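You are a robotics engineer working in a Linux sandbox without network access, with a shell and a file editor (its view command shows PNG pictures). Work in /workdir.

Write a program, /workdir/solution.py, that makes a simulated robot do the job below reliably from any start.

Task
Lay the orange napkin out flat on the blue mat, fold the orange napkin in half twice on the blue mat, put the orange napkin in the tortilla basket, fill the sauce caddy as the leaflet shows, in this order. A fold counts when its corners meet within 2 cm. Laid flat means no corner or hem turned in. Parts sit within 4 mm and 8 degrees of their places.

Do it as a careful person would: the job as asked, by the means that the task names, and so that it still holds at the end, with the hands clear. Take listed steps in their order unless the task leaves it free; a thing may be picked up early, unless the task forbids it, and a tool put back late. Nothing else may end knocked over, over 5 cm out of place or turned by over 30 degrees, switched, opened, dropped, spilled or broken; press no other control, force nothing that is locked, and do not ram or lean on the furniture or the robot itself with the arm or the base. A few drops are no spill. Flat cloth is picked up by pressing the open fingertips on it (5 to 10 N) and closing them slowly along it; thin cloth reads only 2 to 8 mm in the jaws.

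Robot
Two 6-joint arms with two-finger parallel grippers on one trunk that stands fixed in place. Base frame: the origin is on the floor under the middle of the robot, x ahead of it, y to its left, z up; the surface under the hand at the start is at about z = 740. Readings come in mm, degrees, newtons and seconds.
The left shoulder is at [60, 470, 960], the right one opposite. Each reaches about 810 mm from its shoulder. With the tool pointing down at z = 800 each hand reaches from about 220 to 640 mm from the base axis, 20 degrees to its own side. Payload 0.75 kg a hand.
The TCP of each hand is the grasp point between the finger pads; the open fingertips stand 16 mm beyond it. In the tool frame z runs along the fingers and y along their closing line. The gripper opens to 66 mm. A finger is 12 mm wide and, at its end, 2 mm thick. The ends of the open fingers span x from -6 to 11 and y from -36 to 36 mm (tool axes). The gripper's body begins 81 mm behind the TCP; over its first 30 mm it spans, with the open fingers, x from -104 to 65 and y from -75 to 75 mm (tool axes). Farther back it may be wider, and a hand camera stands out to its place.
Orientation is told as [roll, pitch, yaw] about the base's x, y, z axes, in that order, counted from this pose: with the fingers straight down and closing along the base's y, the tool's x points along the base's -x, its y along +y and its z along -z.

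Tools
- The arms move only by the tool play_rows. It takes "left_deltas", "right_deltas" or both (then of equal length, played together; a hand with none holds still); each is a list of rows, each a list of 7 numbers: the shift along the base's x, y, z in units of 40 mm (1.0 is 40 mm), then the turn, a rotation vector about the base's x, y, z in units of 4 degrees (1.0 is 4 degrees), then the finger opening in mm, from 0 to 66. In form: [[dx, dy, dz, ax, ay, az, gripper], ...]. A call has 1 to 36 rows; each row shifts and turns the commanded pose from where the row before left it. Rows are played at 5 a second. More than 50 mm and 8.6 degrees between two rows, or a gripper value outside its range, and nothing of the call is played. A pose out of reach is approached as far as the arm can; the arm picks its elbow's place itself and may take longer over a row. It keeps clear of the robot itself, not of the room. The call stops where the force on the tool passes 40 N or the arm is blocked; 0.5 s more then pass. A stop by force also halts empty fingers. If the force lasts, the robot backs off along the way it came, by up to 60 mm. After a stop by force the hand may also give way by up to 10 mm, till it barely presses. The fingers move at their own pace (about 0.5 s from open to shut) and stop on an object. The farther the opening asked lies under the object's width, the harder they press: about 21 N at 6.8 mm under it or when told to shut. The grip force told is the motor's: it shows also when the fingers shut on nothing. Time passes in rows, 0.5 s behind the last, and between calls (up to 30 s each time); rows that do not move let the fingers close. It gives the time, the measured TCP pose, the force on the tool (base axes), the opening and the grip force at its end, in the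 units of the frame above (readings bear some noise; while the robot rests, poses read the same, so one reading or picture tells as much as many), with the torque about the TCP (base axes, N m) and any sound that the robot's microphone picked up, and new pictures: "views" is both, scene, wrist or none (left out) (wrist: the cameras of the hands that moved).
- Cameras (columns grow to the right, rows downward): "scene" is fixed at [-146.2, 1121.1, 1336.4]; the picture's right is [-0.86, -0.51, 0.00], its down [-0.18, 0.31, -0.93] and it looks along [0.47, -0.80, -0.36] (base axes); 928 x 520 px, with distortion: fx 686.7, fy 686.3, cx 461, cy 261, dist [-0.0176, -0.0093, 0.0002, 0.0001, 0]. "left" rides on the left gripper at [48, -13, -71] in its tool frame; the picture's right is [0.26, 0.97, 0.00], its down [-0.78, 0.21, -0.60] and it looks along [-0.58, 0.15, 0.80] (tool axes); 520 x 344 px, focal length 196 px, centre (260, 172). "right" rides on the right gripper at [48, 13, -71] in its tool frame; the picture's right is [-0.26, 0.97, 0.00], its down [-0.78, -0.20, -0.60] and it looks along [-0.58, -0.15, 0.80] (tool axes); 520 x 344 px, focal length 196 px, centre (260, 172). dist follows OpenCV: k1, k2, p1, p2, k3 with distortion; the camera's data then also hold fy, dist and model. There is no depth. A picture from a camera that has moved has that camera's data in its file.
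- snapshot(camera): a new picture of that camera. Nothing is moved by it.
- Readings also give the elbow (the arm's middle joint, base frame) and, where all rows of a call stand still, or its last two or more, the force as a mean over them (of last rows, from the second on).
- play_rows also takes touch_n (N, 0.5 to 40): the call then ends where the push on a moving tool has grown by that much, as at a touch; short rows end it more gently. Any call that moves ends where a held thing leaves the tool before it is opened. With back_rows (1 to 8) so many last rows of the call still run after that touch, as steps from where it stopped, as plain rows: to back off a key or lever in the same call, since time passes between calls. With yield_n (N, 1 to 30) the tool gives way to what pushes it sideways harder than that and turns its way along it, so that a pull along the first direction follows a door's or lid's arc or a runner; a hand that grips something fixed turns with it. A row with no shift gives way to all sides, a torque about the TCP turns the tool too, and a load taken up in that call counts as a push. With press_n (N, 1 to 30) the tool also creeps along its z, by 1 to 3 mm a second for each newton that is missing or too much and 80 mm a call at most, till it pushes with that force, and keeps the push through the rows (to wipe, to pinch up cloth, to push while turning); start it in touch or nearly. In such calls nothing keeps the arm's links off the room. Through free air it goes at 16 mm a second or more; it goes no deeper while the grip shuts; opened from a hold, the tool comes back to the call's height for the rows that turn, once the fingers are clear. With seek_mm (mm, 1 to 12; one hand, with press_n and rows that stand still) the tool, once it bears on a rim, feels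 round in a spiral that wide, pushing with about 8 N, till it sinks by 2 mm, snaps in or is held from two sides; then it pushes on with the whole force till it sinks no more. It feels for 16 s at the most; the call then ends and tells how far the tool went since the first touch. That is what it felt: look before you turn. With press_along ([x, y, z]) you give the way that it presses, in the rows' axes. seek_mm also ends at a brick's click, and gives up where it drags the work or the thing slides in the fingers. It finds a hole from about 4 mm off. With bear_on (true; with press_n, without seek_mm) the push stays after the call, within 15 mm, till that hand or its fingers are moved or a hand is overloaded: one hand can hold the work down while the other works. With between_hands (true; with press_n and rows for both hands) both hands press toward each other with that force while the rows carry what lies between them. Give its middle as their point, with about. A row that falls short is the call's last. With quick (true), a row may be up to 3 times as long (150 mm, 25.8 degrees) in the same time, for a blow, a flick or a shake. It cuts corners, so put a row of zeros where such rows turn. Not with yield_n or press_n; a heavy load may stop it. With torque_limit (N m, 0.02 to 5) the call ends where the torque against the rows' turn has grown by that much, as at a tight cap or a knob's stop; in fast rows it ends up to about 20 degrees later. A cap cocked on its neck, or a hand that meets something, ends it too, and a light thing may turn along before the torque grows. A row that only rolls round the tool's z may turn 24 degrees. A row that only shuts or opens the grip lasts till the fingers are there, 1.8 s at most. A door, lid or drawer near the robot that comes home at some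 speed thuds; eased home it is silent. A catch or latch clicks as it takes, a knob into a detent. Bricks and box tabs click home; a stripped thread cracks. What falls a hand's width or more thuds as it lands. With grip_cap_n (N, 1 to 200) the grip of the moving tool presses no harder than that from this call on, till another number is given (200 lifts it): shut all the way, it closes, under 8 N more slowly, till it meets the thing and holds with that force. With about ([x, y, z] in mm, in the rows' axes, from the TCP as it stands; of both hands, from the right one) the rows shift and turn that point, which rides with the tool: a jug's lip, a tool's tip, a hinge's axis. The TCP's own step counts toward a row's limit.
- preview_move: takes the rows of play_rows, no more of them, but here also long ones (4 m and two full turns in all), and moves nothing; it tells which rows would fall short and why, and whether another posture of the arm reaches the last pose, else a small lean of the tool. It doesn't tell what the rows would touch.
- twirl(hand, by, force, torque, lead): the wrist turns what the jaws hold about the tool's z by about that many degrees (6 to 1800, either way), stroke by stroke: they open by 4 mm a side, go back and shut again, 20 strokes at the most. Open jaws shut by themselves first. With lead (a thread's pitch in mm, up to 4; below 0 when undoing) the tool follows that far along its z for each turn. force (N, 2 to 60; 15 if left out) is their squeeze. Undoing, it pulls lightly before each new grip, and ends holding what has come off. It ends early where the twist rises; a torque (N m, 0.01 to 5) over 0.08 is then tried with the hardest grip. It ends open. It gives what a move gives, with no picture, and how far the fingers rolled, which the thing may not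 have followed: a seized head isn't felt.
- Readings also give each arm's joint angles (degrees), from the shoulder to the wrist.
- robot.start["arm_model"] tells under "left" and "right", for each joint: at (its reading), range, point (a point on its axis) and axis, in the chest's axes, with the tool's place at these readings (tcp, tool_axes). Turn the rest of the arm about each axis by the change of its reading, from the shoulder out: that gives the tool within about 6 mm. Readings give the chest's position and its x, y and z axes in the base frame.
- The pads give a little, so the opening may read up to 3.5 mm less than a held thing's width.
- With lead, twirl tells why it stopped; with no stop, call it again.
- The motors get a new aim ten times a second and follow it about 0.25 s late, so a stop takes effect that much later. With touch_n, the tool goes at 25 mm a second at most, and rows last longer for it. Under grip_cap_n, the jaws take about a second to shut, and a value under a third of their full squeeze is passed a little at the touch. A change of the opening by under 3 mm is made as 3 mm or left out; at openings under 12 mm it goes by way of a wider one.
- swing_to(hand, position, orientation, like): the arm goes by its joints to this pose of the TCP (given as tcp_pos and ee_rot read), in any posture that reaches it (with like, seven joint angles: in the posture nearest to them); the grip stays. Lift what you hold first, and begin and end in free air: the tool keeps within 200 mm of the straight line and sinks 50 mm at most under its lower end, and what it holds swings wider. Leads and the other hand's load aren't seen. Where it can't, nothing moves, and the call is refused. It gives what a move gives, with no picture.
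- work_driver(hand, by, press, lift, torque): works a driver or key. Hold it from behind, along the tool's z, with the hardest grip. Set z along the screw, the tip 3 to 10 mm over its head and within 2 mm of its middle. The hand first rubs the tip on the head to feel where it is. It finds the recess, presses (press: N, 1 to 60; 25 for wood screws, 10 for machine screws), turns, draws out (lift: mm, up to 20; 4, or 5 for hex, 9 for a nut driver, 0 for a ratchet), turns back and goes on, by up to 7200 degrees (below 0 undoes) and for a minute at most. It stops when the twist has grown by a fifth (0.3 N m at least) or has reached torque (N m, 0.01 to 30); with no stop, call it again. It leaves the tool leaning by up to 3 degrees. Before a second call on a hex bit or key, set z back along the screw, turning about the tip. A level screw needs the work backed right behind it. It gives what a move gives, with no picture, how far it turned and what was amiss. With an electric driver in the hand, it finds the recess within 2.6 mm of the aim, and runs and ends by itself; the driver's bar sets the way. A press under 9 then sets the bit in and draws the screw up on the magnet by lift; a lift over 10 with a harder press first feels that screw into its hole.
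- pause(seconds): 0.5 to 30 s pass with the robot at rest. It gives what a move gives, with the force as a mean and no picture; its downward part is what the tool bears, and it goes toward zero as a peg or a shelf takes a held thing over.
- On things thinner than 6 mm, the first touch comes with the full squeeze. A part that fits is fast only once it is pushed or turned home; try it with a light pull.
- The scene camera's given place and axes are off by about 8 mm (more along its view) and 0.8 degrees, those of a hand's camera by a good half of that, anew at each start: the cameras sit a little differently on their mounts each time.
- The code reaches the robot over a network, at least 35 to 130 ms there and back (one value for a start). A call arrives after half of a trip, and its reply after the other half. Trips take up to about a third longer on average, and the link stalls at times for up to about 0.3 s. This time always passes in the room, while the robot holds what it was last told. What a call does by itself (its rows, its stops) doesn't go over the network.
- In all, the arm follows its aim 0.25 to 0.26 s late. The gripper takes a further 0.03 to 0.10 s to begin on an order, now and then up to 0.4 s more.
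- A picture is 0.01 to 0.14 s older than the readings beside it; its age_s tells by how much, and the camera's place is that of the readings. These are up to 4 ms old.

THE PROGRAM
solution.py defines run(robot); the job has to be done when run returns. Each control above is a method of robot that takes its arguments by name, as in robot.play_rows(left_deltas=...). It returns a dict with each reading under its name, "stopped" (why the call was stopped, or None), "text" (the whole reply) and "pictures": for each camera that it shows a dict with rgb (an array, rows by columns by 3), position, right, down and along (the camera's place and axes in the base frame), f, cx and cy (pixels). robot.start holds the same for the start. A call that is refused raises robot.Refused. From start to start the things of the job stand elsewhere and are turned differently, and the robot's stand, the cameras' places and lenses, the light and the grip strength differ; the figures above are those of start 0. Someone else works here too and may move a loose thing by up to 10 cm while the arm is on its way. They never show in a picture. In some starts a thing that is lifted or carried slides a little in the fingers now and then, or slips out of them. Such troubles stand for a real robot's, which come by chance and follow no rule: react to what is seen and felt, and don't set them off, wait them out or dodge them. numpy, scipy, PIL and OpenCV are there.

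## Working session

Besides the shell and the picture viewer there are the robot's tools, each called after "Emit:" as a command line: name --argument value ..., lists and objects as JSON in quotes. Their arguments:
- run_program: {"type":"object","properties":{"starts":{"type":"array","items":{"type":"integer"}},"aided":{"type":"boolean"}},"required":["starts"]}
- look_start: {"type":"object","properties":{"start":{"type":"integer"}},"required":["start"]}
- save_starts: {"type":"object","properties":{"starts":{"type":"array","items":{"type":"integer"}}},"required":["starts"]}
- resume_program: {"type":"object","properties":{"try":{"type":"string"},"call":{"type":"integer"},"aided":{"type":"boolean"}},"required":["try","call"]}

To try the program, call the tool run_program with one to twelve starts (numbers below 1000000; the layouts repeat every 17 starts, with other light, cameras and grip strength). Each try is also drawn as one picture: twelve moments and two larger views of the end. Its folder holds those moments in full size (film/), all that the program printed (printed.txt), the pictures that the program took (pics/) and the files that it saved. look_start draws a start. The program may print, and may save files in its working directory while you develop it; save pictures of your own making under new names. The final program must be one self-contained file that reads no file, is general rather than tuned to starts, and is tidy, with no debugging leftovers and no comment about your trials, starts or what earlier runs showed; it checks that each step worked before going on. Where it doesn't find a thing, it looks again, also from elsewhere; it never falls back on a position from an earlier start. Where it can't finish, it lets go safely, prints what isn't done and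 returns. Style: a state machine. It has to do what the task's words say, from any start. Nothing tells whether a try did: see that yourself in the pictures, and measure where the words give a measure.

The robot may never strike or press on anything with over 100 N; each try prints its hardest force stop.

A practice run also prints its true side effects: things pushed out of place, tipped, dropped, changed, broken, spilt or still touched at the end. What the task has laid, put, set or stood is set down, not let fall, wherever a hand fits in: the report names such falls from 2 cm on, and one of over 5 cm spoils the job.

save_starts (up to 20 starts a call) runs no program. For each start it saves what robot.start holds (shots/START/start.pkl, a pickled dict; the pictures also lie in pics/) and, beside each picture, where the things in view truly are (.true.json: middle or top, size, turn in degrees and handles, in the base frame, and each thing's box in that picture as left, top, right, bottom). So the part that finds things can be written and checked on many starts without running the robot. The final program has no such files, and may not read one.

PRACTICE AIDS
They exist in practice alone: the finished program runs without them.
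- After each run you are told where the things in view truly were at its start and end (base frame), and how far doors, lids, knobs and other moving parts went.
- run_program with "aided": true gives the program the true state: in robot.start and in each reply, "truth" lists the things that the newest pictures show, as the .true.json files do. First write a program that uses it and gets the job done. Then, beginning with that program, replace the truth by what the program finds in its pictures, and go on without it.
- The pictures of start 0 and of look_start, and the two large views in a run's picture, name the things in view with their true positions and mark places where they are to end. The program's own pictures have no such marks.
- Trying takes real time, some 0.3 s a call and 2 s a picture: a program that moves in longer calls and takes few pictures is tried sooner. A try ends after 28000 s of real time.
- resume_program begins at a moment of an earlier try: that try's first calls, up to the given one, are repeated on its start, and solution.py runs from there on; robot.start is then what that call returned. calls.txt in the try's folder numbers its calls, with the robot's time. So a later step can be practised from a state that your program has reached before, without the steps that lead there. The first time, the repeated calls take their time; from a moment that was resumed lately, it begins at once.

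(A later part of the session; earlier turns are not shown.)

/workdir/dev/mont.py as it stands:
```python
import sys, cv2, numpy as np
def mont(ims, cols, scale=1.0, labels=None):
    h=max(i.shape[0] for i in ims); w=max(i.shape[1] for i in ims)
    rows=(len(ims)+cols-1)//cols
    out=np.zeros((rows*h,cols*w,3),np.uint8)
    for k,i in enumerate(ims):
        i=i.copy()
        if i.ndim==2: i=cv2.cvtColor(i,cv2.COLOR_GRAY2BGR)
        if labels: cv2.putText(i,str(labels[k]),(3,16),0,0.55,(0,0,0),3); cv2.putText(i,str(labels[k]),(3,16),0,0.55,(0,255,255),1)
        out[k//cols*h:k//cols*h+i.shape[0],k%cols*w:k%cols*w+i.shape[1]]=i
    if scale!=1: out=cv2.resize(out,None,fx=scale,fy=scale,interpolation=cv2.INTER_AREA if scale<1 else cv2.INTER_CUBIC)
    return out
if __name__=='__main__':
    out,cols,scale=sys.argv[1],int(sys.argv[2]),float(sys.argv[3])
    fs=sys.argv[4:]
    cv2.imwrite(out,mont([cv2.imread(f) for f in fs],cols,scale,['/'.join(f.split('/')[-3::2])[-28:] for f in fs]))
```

View /workdir/tmp/a.png

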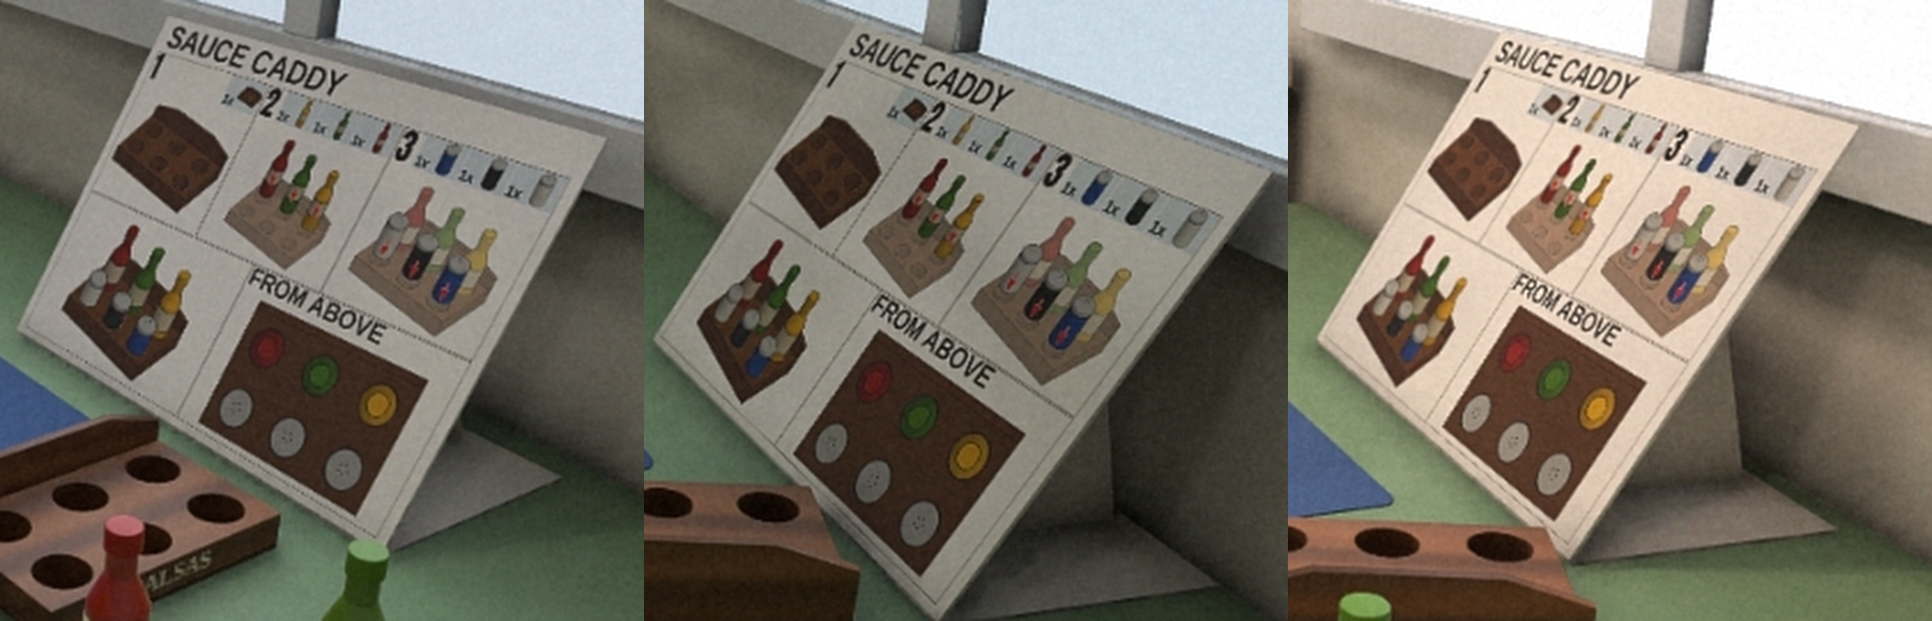

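View /workdir/tmp/b.png

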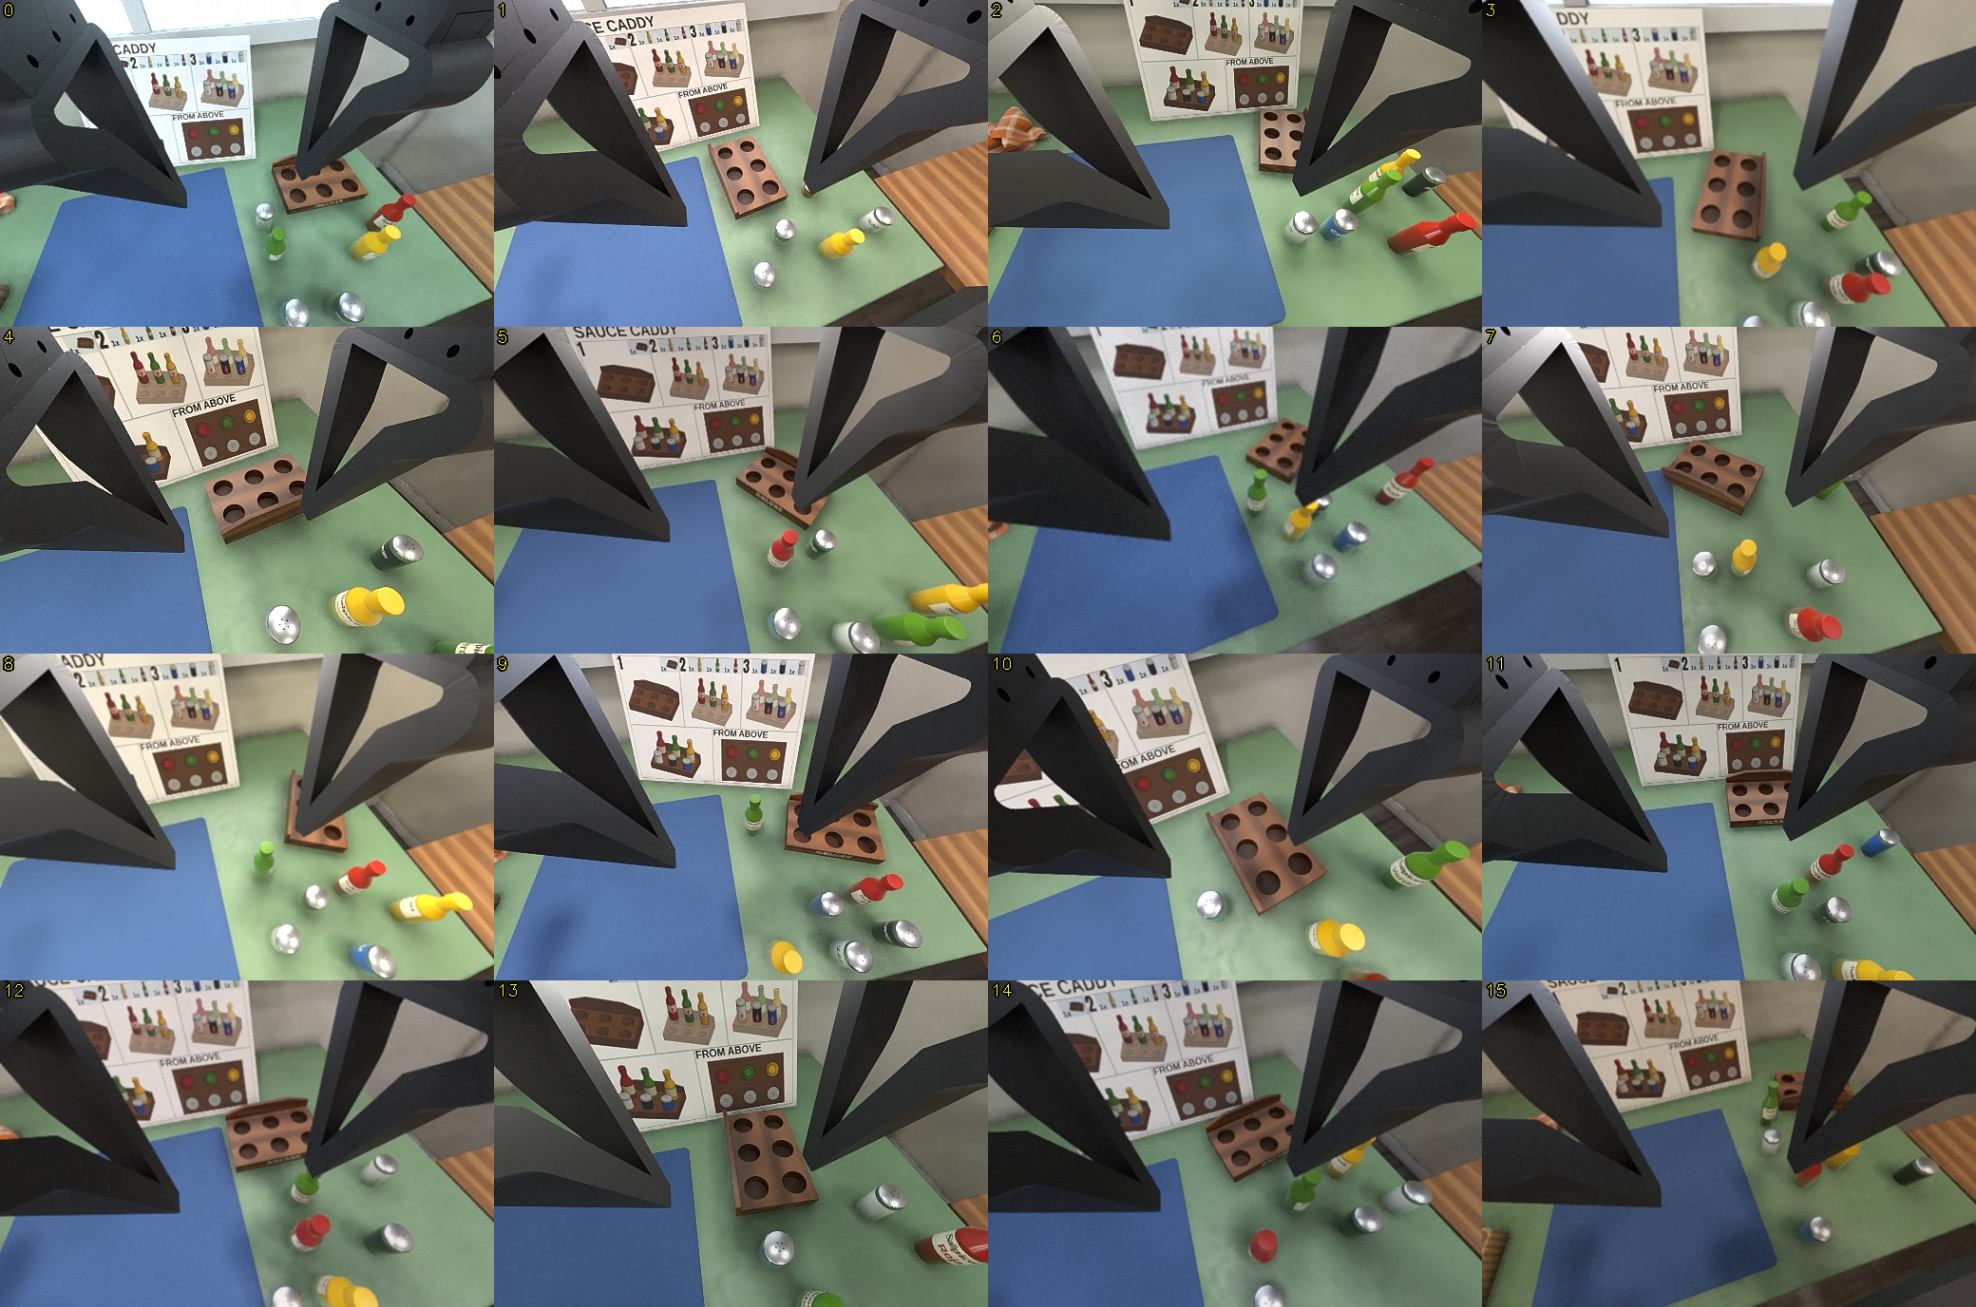

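```bash
cd /workdir; cat > dev/base0.py <<'E'
import numpy as np, time, pickle, os, json
from scipy.spatial.transform import Rotation as Rot
R0=np.diag([-1.,1,-1])
def rot_of(rpy): return Rot.from_euler('xyz',rpy,degrees=True).as_matrix()@R0
class B:
    def __init__(s,robot):
        s.r=robot; s.last=robot.start; s.g={h:robot.start[h+'_gripper_width'] for h in('left','right')}; s.log=[]; s.t0=time.time()
    def pos(s,h): return np.array(s.last[h+'_tcp_pos'])
    def rot(s,h): return rot_of(s.last[h+'_ee_rot'])
    def call(s,name,**k):
        t=time.time(); r=getattr(s.r,name)(**k)
        if 'left_tcp_pos' in r: s.last=r
        s.log.append((name,k,r))
        print(name,'wall %.1f'%(time.time()-t),'t',r.get('t'),'stop',r.get('stopped'),*[(h[0],r.get(h+'_tcp_pos'),r.get(h+'_ee_rot'),r.get(h+'_force'),r.get(h+'_gripper_width')) for h in('left','right') if h+'_deltas' in k],flush=True)
        for t in r.get('truth',[]) or []:
            if isinstance(t,dict) and 'napkin' in t.get('name',''): print('   ',t)
        return r
    def go(s,h,p,R=None,g=None,step=40,views=None,**k):
        if g is not None: s.g[h]=g
        d=np.array(p,float)-s.pos(h); w=np.zeros(3) if R is None else Rot.from_matrix(R@s.rot(h).T).as_rotvec(degrees=True)
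        n=int(max(1,np.ceil(np.linalg.norm(d)/step),np.ceil(np.linalg.norm(w)/8)))
        rows=[[*(d/n/40),*(w/n/4),s.g[h]]]*n
        if views: k['views']=views
        return s.call('play_rows',**{h+'_deltas':[list(map(float,r)) for r in rows]},**k)
    def save(s): pickle.dump(s.log,open('log.pkl','wb'))
E
cat dev/base0.py > solution.py; cat >> solution.py <<'E'
def run(robot):
    b=B(robot)
    print(os.getcwd(), robot.start.get('truth'))
    try:
        b.go('left',[560,360,900],rot_of([0,20,0]),views='wrist')
        b.go('left',[560,360,900],rot_of([0,20,0]))
        b.go('right',[560,-250,950],rot_of([0,-30,0]),views='wrist')
        b.go('right',[450,-420,920],rot_of([0,20,0]),views='wrist')
        b.go('left',[616,375,830],rot_of([0,0,0]),views='wrist')
        r=b.go('left',[616,375,760],rot_of([0,0,0]),touch_n=8,views='wrist')
        print(r['text'])
        r=b.call('play_rows',left_deltas=[[0,0,0,0,0,0,g] for g in (55,44,33,22,11,0,0)],views='wrist'); b.g['left']=0
        print(r['text'])
        b.go('left',[560,300,1120],rot_of([0,0,0]),views='both')
        r=b.go('right',[400,-50,1000],rot_of([0,-40,45]),views='both')
        print(r['text'])
        r=b.call('snapshot',camera='left'); print(r.keys(), r['text'])
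        r=b.call('preview_move',left_deltas=[[0,-12,-8,0,0,0,0]]); print(r['text'])
        r=b.call('pause',seconds=5)
    finally: b.save()
E
```

```text
(no output)
```

Emit:
run_program --starts '[0]' --aided true

```text
start 0: the program ran to its end; ended at 24 s after 12 calls; force stops 0; side effects: table napkin is still touched; picture: runs/002_start0/film.png
truly, at the start (base frame, mm): orange napkin middle [616.0, 375.0, 756.0], its own corners [[530.0, 439.0, 758.0], [594.0, 327.0, 742.0], [627.0, 339.0, 783.0], [661.0, 456.0, 741.0]], 29% lying open; blue mat top [435.0, -25.0, 742.0], turned -90.0 degrees; tortilla basket top [364.0, 324.0, 745.0], turned -99.0 degrees; sauce caddy middle [503.0, -440.0, 770.0], turned -93.0 degrees; red sauce bottle middle [370.0, -510.0, 801.0], turned -91.0 degrees; green sauce bottle middle [376.0, -275.0, 801.0], turned -39.0 degrees; yellow sauce bottle middle [331.0, -442.0, 801.0], turned -48.0 degrees; salt shaker middle [441.0, -279.0, 774.0], turned 178.0 degrees; pepper shaker middle [265.0, -353.0, 774.0], turned -121.0 degrees; chili shaker middle [279.0, -272.0, 774.0], turned -51.0 degrees; tortilla basket middle [364.0, 324.0, 757.0], turned -99.0 degrees
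truly, at the end (base frame, mm): orange napkin middle [574.0, 324.0, 972.0], its own corners [[537.0, 371.0, 923.0], [546.0, 294.0, 852.0], [643.0, 327.0, 884.0], [601.0, 373.0, 933.0]], 15% lying open; blue mat top [435.0, -25.0, 742.0], turned -90.0 degrees; tortilla basket top [364.0, 324.0, 745.0], turned -99.0 degrees; sauce caddy middle [503.0, -440.0, 770.0], turned -93.0 degrees; red sauce bottle middle [370.0, -510.0, 801.0], turned -91.0 degrees; green sauce bottle middle [376.0, -275.0, 801.0], turned -39.0 degrees; yellow sauce bottle middle [331.0, -442.0, 801.0], turned -48.0 degrees; salt shaker middle [441.0, -279.0, 774.0], turned 178.0 degrees; pepper shaker middle [265.0, -353.0, 774.0], turned -121.0 degrees; chili shaker middle [279.0, -272.0, 774.0], turned -51.0 degrees; tortilla basket middle [364.0, 324.0, 757.0], turned -99.0 degrees; sauce caddy leaflet middle [753.0, -126.0, 873.0], turned -99.0 degrees
606.0, 379.0, 937.0]], 'lies_open': 0.15}
play_rows wall 14.1 t 18.7 stop None ('r', [401.0, -56.9, 989.6], [-0.2, -39.1, 45.6], [-2.0, -4.7, -1.5], 66.0)
    {'name': 'orange napkin', 'centre': [574.0, 324.0, 972.0], 'corners': [[475.0, 332.0, 953.0], [470.0, 322.0, 953.0], [614.0, 276.0, 938.0], [662.0, 343.0, 946.0]], 'top_z': 1056.0, 'own_corners': [[536.0, 372.0, 923.0], [545.0, 294.0, 852.0], [643.0, 327.0, 884.0], [602.0, 373.0, 933.0]], 'lies_open': 0.15}
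t: 18.7
left_tcp_pos: [579.2, 321.1, 1035.2]
left_ee_rot: [0.0, -0.3, 0.4]
left_force: [-3.4, 2.5, -1.8]
left_ft_torque: [-0.04, -0.02, -0.05]
left_gripper_width: 2.4
left_finger_force: 21.5
left_joint angles: [16.0, 48.8, 0.0, 17.1, 0.0, 113.8, 16.4]
left_elbow: [314.8, 397.1, 1113.1]
right_tcp_pos: [401.0, -56.9, 989.6]
right_ee_rot: [-0.2, -39.1, 45.6]
right_force: [-2.0, -4.7, -1.5]
right_ft_torque: [-0.07, 0.06, 0.02]
right_gripper_width: 66.0
right_finger_force: 0.0
right_joint angles: [52.0, 13.0, 0.0, 95.3, -7.8, 33.1, 11.6]
right_elbow: [136.9, -370.9, 1238.9]
right joints allow a turn about the tool's z of: [160.0, -180.0]
chest position: [0.2, -0.2, 959.9]
chest axes: [[1.0, 0.0, 0.0], [0.0, 1.0, 0.0], [0.0, 0.0, 1.0]]
snapshot wall 1.1 t None stop None
    {'name': 'orange napkin', 'centre': [574.0, 324.0, 972.0], 'corners': [[475.0, 332.0, 953.0], [470.0, 322.0, 953.0], [614.0, 276.0, 938.0], [662.0, 344.0, 946.0]], 'top_z': 1056.0, 'own_corners': [[536.0, 372.0, 923.0], [545.0, 294.0, 852.0], [643.0, 327.0, 884.0], [601.0, 373.0, 932.0]], 'lies_open': 0.15}
dict_keys(['stopped', 'text', 'taken', 'truth', 'pictures']) taken
preview_move wall 0.7 t None stop None ('l', None, None, None, None)
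    {'name': 'orange napkin', 'centre': [574.0, 324.0, 972.0], 'corners': [[475.0, 332.0, 953.0], [470.0, 322.0, 953.0], [614.0, 276.0, 938.0], [662.0, 344.0, 946.0]], 'top_z': 1056.0, 'own_corners': [[536.0, 372.0, 923.0], [544.0, 294.0, 852.0], [643.0, 327.0, 884.0], [601.0, 373.0, 933.0]], 'lies_open': 0.15}
left hand would fall short: row 1 (row 1: the arm is stretched; short by 480.0 mm and 0.0 degrees; no clear posture reaches the last pose from here)
pause wall 23.1 t 24.4 stop None
    {'name': 'orange napkin', 'centre': [574.0, 324.0, 972.0], 'corners': [[476.0, 331.0, 953.0], [470.0, 321.0, 953.0], [614.0, 275.0, 938.0], [662.0, 343.0, 946.0]], 'top_z': 1056.0, 'own_corners': [[537.0, 371.0, 923.0], [546.0, 294.0, 852.0], [643.0, 327.0, 884.0], [601.0, 373.0, 933.0]], 'lies_open': 0.15}
```

```bash
cd /workdir; ls
```

```text
dev
pics
runs
shots
solution.py
start0
tmp
```

```bash
cd /workdir/runs/002_start0; ls . pics film; cat calls.txt | cut -c1-200; cut -c1-330 printed.txt | head -70
```

```text
.:
calls.txt
film
film.png
log.pkl
pics
printed.txt
solution.py

film:
00_0s.png
01_5s.png
02_5s.png
03_11s.png
04_11s.png
05_16s.png
06_16s.png
07_19s.png
08_19s.png
09_24s.png
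10_24s.png
11_24s.png

pics:
000_left.json
000_left.png
000_right.json
000_right.png
000_scene.json
000_scene.png
001_left.json
001_left.png
003_right.json
003_right.png
005_right.json
005_right.png
006_left.json
006_left.png
007_left.json
007_left.png
009_left.json
009_left.png
010_left.json
010_left.png
010_scene.json
010_scene.png
011_right.json
011_right.png
011_scene.json
011_scene.png
012_left.json
012_left.png
1 2.5 s play_rows
2 3.2 s play_rows
3 5.2 s play_rows
4 7.1 s play_rows
5 8.3 s play_rows
6 11.1 s play_rows
7 14.0 s play_rows
8 16.2 s play_rows
9 18.7 s play_rows
10 18.8 s snapshot
11 18.9 s preview_move
12 24.4 s pause
/workdir/runs/002_start0 [{'name': 'orange napkin', 'centre': [616.0, 375.0, 756.0], 'corners': [[562.0, 455.0, 754.0], [517.0, 399.0, 744.0], [633.0, 275.0, 747.0], [736.0, 383.0, 749.0]], 'top_z': 792.0, 'own_corners': [[530.0, 439.0, 758.0], [594.0, 327.0, 742.0], [627.0, 339.0, 783.0], [661.0, 456.0, 741.0]], 'lies_open': 0.
play_rows wall 4.2 t 2.5 stop None ('l', [557.1, 359.5, 898.6], [-0.6, 20.2, 0.5], [-9.1, 1.6, -0.3], 66.0)
    {'name': 'orange napkin', 'centre': [616.0, 375.0, 756.0], 'corners': [[562.0, 455.0, 754.0], [517.0, 399.0, 744.0], [633.0, 275.0, 747.0], [736.0, 383.0, 749.0]], 'top_z': 792.0, 'own_corners': [[530.0, 439.0, 758.0], [594.0, 327.0, 742.0], [627.0, 339.0, 783.0], [661.0, 456.0, 741.0]], 'lies_open': 0.29}
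play_rows wall 1.2 t 3.2 stop None ('l', [560.6, 360.4, 900.3], [-0.3, 20.5, 0.0], [-9.9, 1.3, -1.2], 66.0)
    {'name': 'orange napkin', 'centre': [616.0, 375.0, 756.0], 'corners': [[562.0, 455.0, 754.0], [517.0, 399.0, 744.0], [633.0, 275.0, 747.0], [736.0, 383.0, 749.0]], 'top_z': 792.0, 'own_corners': [[530.0, 439.0, 758.0], [594.0, 327.0, 742.0], [627.0, 339.0, 783.0], [661.0, 456.0, 741.0]], 'lies_open': 0.29}
play_rows wall 4.5 t 5.2 stop None ('r', [554.9, -250.2, 946.5], [0.2, -29.3, 0.5], [-2.9, -1.3, 0.1], 66.0)
    {'name': 'orange napkin', 'centre': [616.0, 375.0, 756.0], 'corners': [[562.0, 455.0, 754.0], [517.0, 399.0, 744.0], [633.0, 275.0, 747.0], [736.0, 383.0, 749.0]], 'top_z': 792.0, 'own_corners': [[530.0, 439.0, 758.0], [594.0, 327.0, 742.0], [627.0, 339.0, 783.0], [661.0, 456.0, 741.0]], 'lies_open': 0.29}
play_rows wall 4.1 t 7.1 stop None ('r', [452.1, -418.8, 924.8], [-0.3, 19.1, -0.9], [-5.3, -0.9, -0.3], 66.0)
    {'name': 'orange napkin', 'centre': [616.0, 375.0, 756.0], 'corners': [[562.0, 455.0, 754.0], [517.0, 399.0, 744.0], [633.0, 275.0, 747.0], [736.0, 383.0, 749.0]], 'top_z': 792.0, 'own_corners': [[530.0, 439.0, 758.0], [594.0, 327.0, 742.0], [627.0, 339.0, 783.0], [661.0, 456.0, 741.0]], 'lies_open': 0.29}
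play_rows wall 2.7 t 8.3 stop None ('l', [611.5, 373.7, 816.0], [0.4, 1.1, -0.6], [9.0, -1.7, -2.4], 66.0)
    {'name': 'orange napkin', 'centre': [616.0, 375.0, 756.0], 'corners': [[562.0, 455.0, 754.0], [517.0, 399.0, 744.0], [633.0, 275.0, 747.0], [736.0, 383.0, 749.0]], 'top_z': 792.0, 'own_corners': [[530.0, 439.0, 758.0], [594.0, 327.0, 742.0], [627.0, 339.0, 783.0], [661.0, 456.0, 741.0]], 'lies_open': 0.29}
play_rows wall 7.7 t 11.1 stop None ('l', [617.1, 374.3, 775.4], [0.0, -1.5, -0.5], [-0.6, 0.1, 1.7], 66.0)
    {'name': 'orange napkin', 'centre': [617.0, 375.0, 755.0], 'corners': [[562.0, 455.0, 754.0], [517.0, 399.0, 744.0], [633.0, 274.0, 746.0], [736.0, 383.0, 748.0]], 'top_z': 792.0, 'own_corners': [[530.0, 439.0, 758.0], [594.0, 327.0, 741.0], [626.0, 343.0, 767.0], [662.0, 457.0, 741.0]], 'lies_open': 0.29}
t: 11.1
left_tcp_pos: [617.1, 374.3, 775.4]
left_ee_rot: [0.0, -1.5, -0.5]
left_force: [-0.6, 0.1, 1.7]
left_ft_torque: [0.04, 0.06, -0.02]
left_gripper_width: 66.0
left_finger_force: 0.0
left_joint angles: [9.8, 55.2, 0.0, 55.8, -0.2, 67.6, 9.3]
left_elbow: [336.0, 422.0, 1082.1]
right_tcp_pos: [452.1, -418.8, 925.1]
right_ee_rot: [-0.2, 19.3, -0.7]
right_force: [-4.3, 0.0, -0.6]
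right_ft_torque: [-0.04, -0.07, -0.02]
right_gripper_width: 66.0
right_finger_force: 0.0
right_joint angles: [6.3, 24.1, 0.0, 84.6, 2.2, 90.6, 6.6]
right_elbow: [236.0, -450.0, 1210.1]
left joints allow a turn about the tool's z of: [180.0, -160.0]
chest position: [0.2, -0.2, 959.9]
chest axes: [[1.0, 0.0, 0.0], [0.0, 1.0, 0.0], [0.0, 0.0, 1.0]]
play_rows wall 17.6 t 14.0 stop None ('l', [615.8, 376.2, 772.0], [-0.2, -1.3, -0.1], [-1.4, 0.2, 0.8], 2.4)
    {'name': 'orange napkin', 'centre': [615.0, 383.0, 755.0], 'corners': [[711.0, 438.0, 744.0], [523.0, 420.0, 761.0], [612.0, 299.0, 754.0], [734.0, 363.0, 746.0]], 'top_z': 794.0, 'own_corners': [[534.0, 438.0, 763.0], [593.0, 331.0, 741.0], [629.0, 372.0, 767.0], [662.0, 457.0, 741.0]], 'lies_open': 0.27}
t: 14.0
left_tcp_pos: [615.8, 376.2, 772.0]
left_ee_rot: [-0.2, -1.3, -0.1]
left_force: [-1.4, 0.2, 0.8]
left_mean force: [-1.23, -0.1, 0.92]
left_ft_torque: [0.02, 0.04, -0.07]
left_gripper_width: 2.4
left_finger_force: 21.4
left_joint angles: [9.6, 55.2, 0.0, 56.4, -0.1, 67.1, 9.5]
left_elbow: [335.9, 423.0, 1082.0]
right_tcp_pos: [452.5, -418.9, 925.2]
right_ee_rot: [-0.1, 19.3, -0.7]
right_force: [-4.9, -0.6, 0.4]
right_mean force: [-3.96, -0.25, -0.35]
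right_ft_torque: [-0.02, -0.04, -0.02]
right_gripper_width: 66.0
right_finger_force: 0.0
right_joint angles: [6.3, 24.1, 0.0, 84.5, 2.2, 90.6, 6.6]
right_elbow: [236.2, -451.0, 1209.9]
left joints allow a turn about the tool's z of: [180.0, -160.0]
chest position: [0.2, -0.2, 959.9]
chest axes: [[1.0, 0.0, 0.0], [0.0, 1.0, 0.0], [0.0, 0.0, 1.0]]
play_rows wall 18.9 t 16.2 stop None ('l', [579.6, 321.1, 1036.3], [-0.1, -0.6, 0.4], [-5.1, 1.7, -1.7], 2.4)
    {'name': 'orange napkin', 'centre': [575.0, 324.0, 975.0], 'corners': [[663.0, 342.0, 948.0], [475.0, 335.0, 956.0], [507.0, 293.0, 884.0], [666.0, 320.0, 944.0]], 'top_z': 1058.0, 'own_corners': [[539.0, 368.0, 925.0], [543.0, 292.0, 854.0], [646.0, 328.0, 887.0], [606.0, 379.0, 937.0]], 'lies_open': 0.15}
play_rows wall 14.1 t 18.7 stop None ('r', [401.0, -56.9, 989.6], [-0.2, -39.1, 45.6], [-2.0, -4.7, -1.5], 66.0)
    {'name': 'orange napkin', 'centre': [574.0, 324.0, 972.0], 'corners': [[475.0, 332.0, 953.0], [470.0, 322.0, 953.0], [614.0, 276.0, 938.0], [662.0, 343.0, 946.0]], 'top_z': 1056.0, 'own_corners': [[536.0, 372.0, 923.0], [545.0, 294.0, 852.0], [643.0, 327.0, 884.0], [602.0, 373.0, 933.0]], 'lies_open': 0.15}
t: 18.7
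left_tcp_pos: [579.2, 321.1, 1035.2]
left_ee_rot: [0.0, -0.3, 0.4]
left_force: [-3.4, 2.5, -1.8]
left_ft_torque: [-0.04, -0.02, -0.05]
left_gripper_width: 2.4
left_finger_force: 21.5
left_joint angles: [16.0, 48.8, 0.0, 17.1, 0.0, 113.8, 16.4]
left_elbow: [314.8, 397.1, 1113.1]
```

View /workdir/runs/002_start0/film.png

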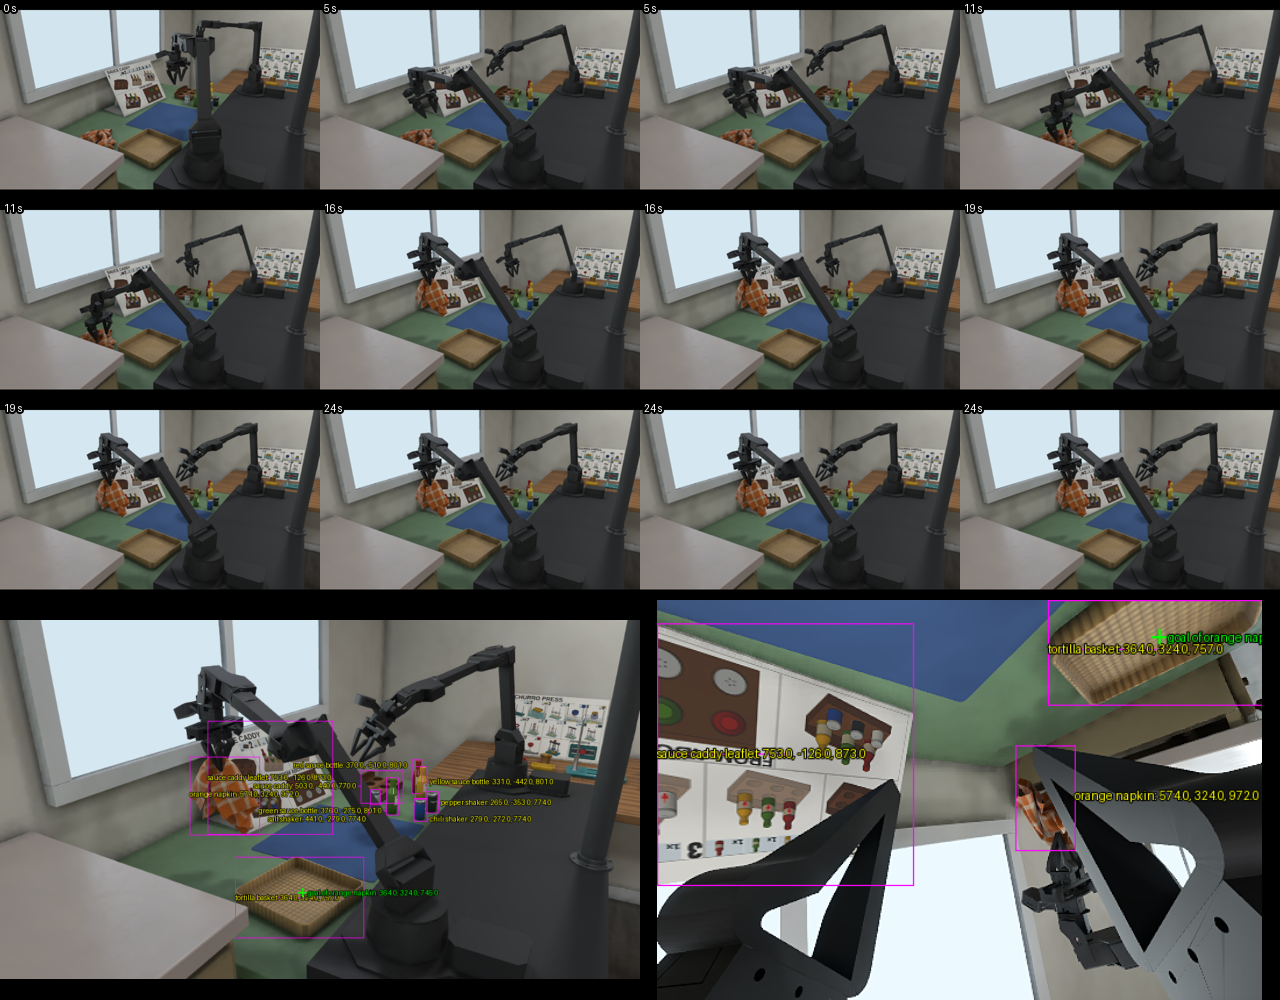

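```bash
cd /workdir; python3 - <<'E'
import cv2, sys
sys.path.insert(0,'dev')
from mont import mont
n=['001_left','003_right','005_right','006_left','007_left','010_left']
ims=[cv2.imread(f'runs/002_start0/pics/{k}.png')[::-1,::-1] for k in n]
cv2.imwrite('tmp/a.png',mont(ims,3,1.25,n))
i=cv2.imread('runs/002_start0/pics/010_scene.png')[150:350,240:440]
j=cv2.imread('shots/8/pics/000_scene.png')[320:520,160:360]
cv2.imwrite('tmp/b.png',mont([i,j],2,3.5))
E
```

```text
(no output)
```

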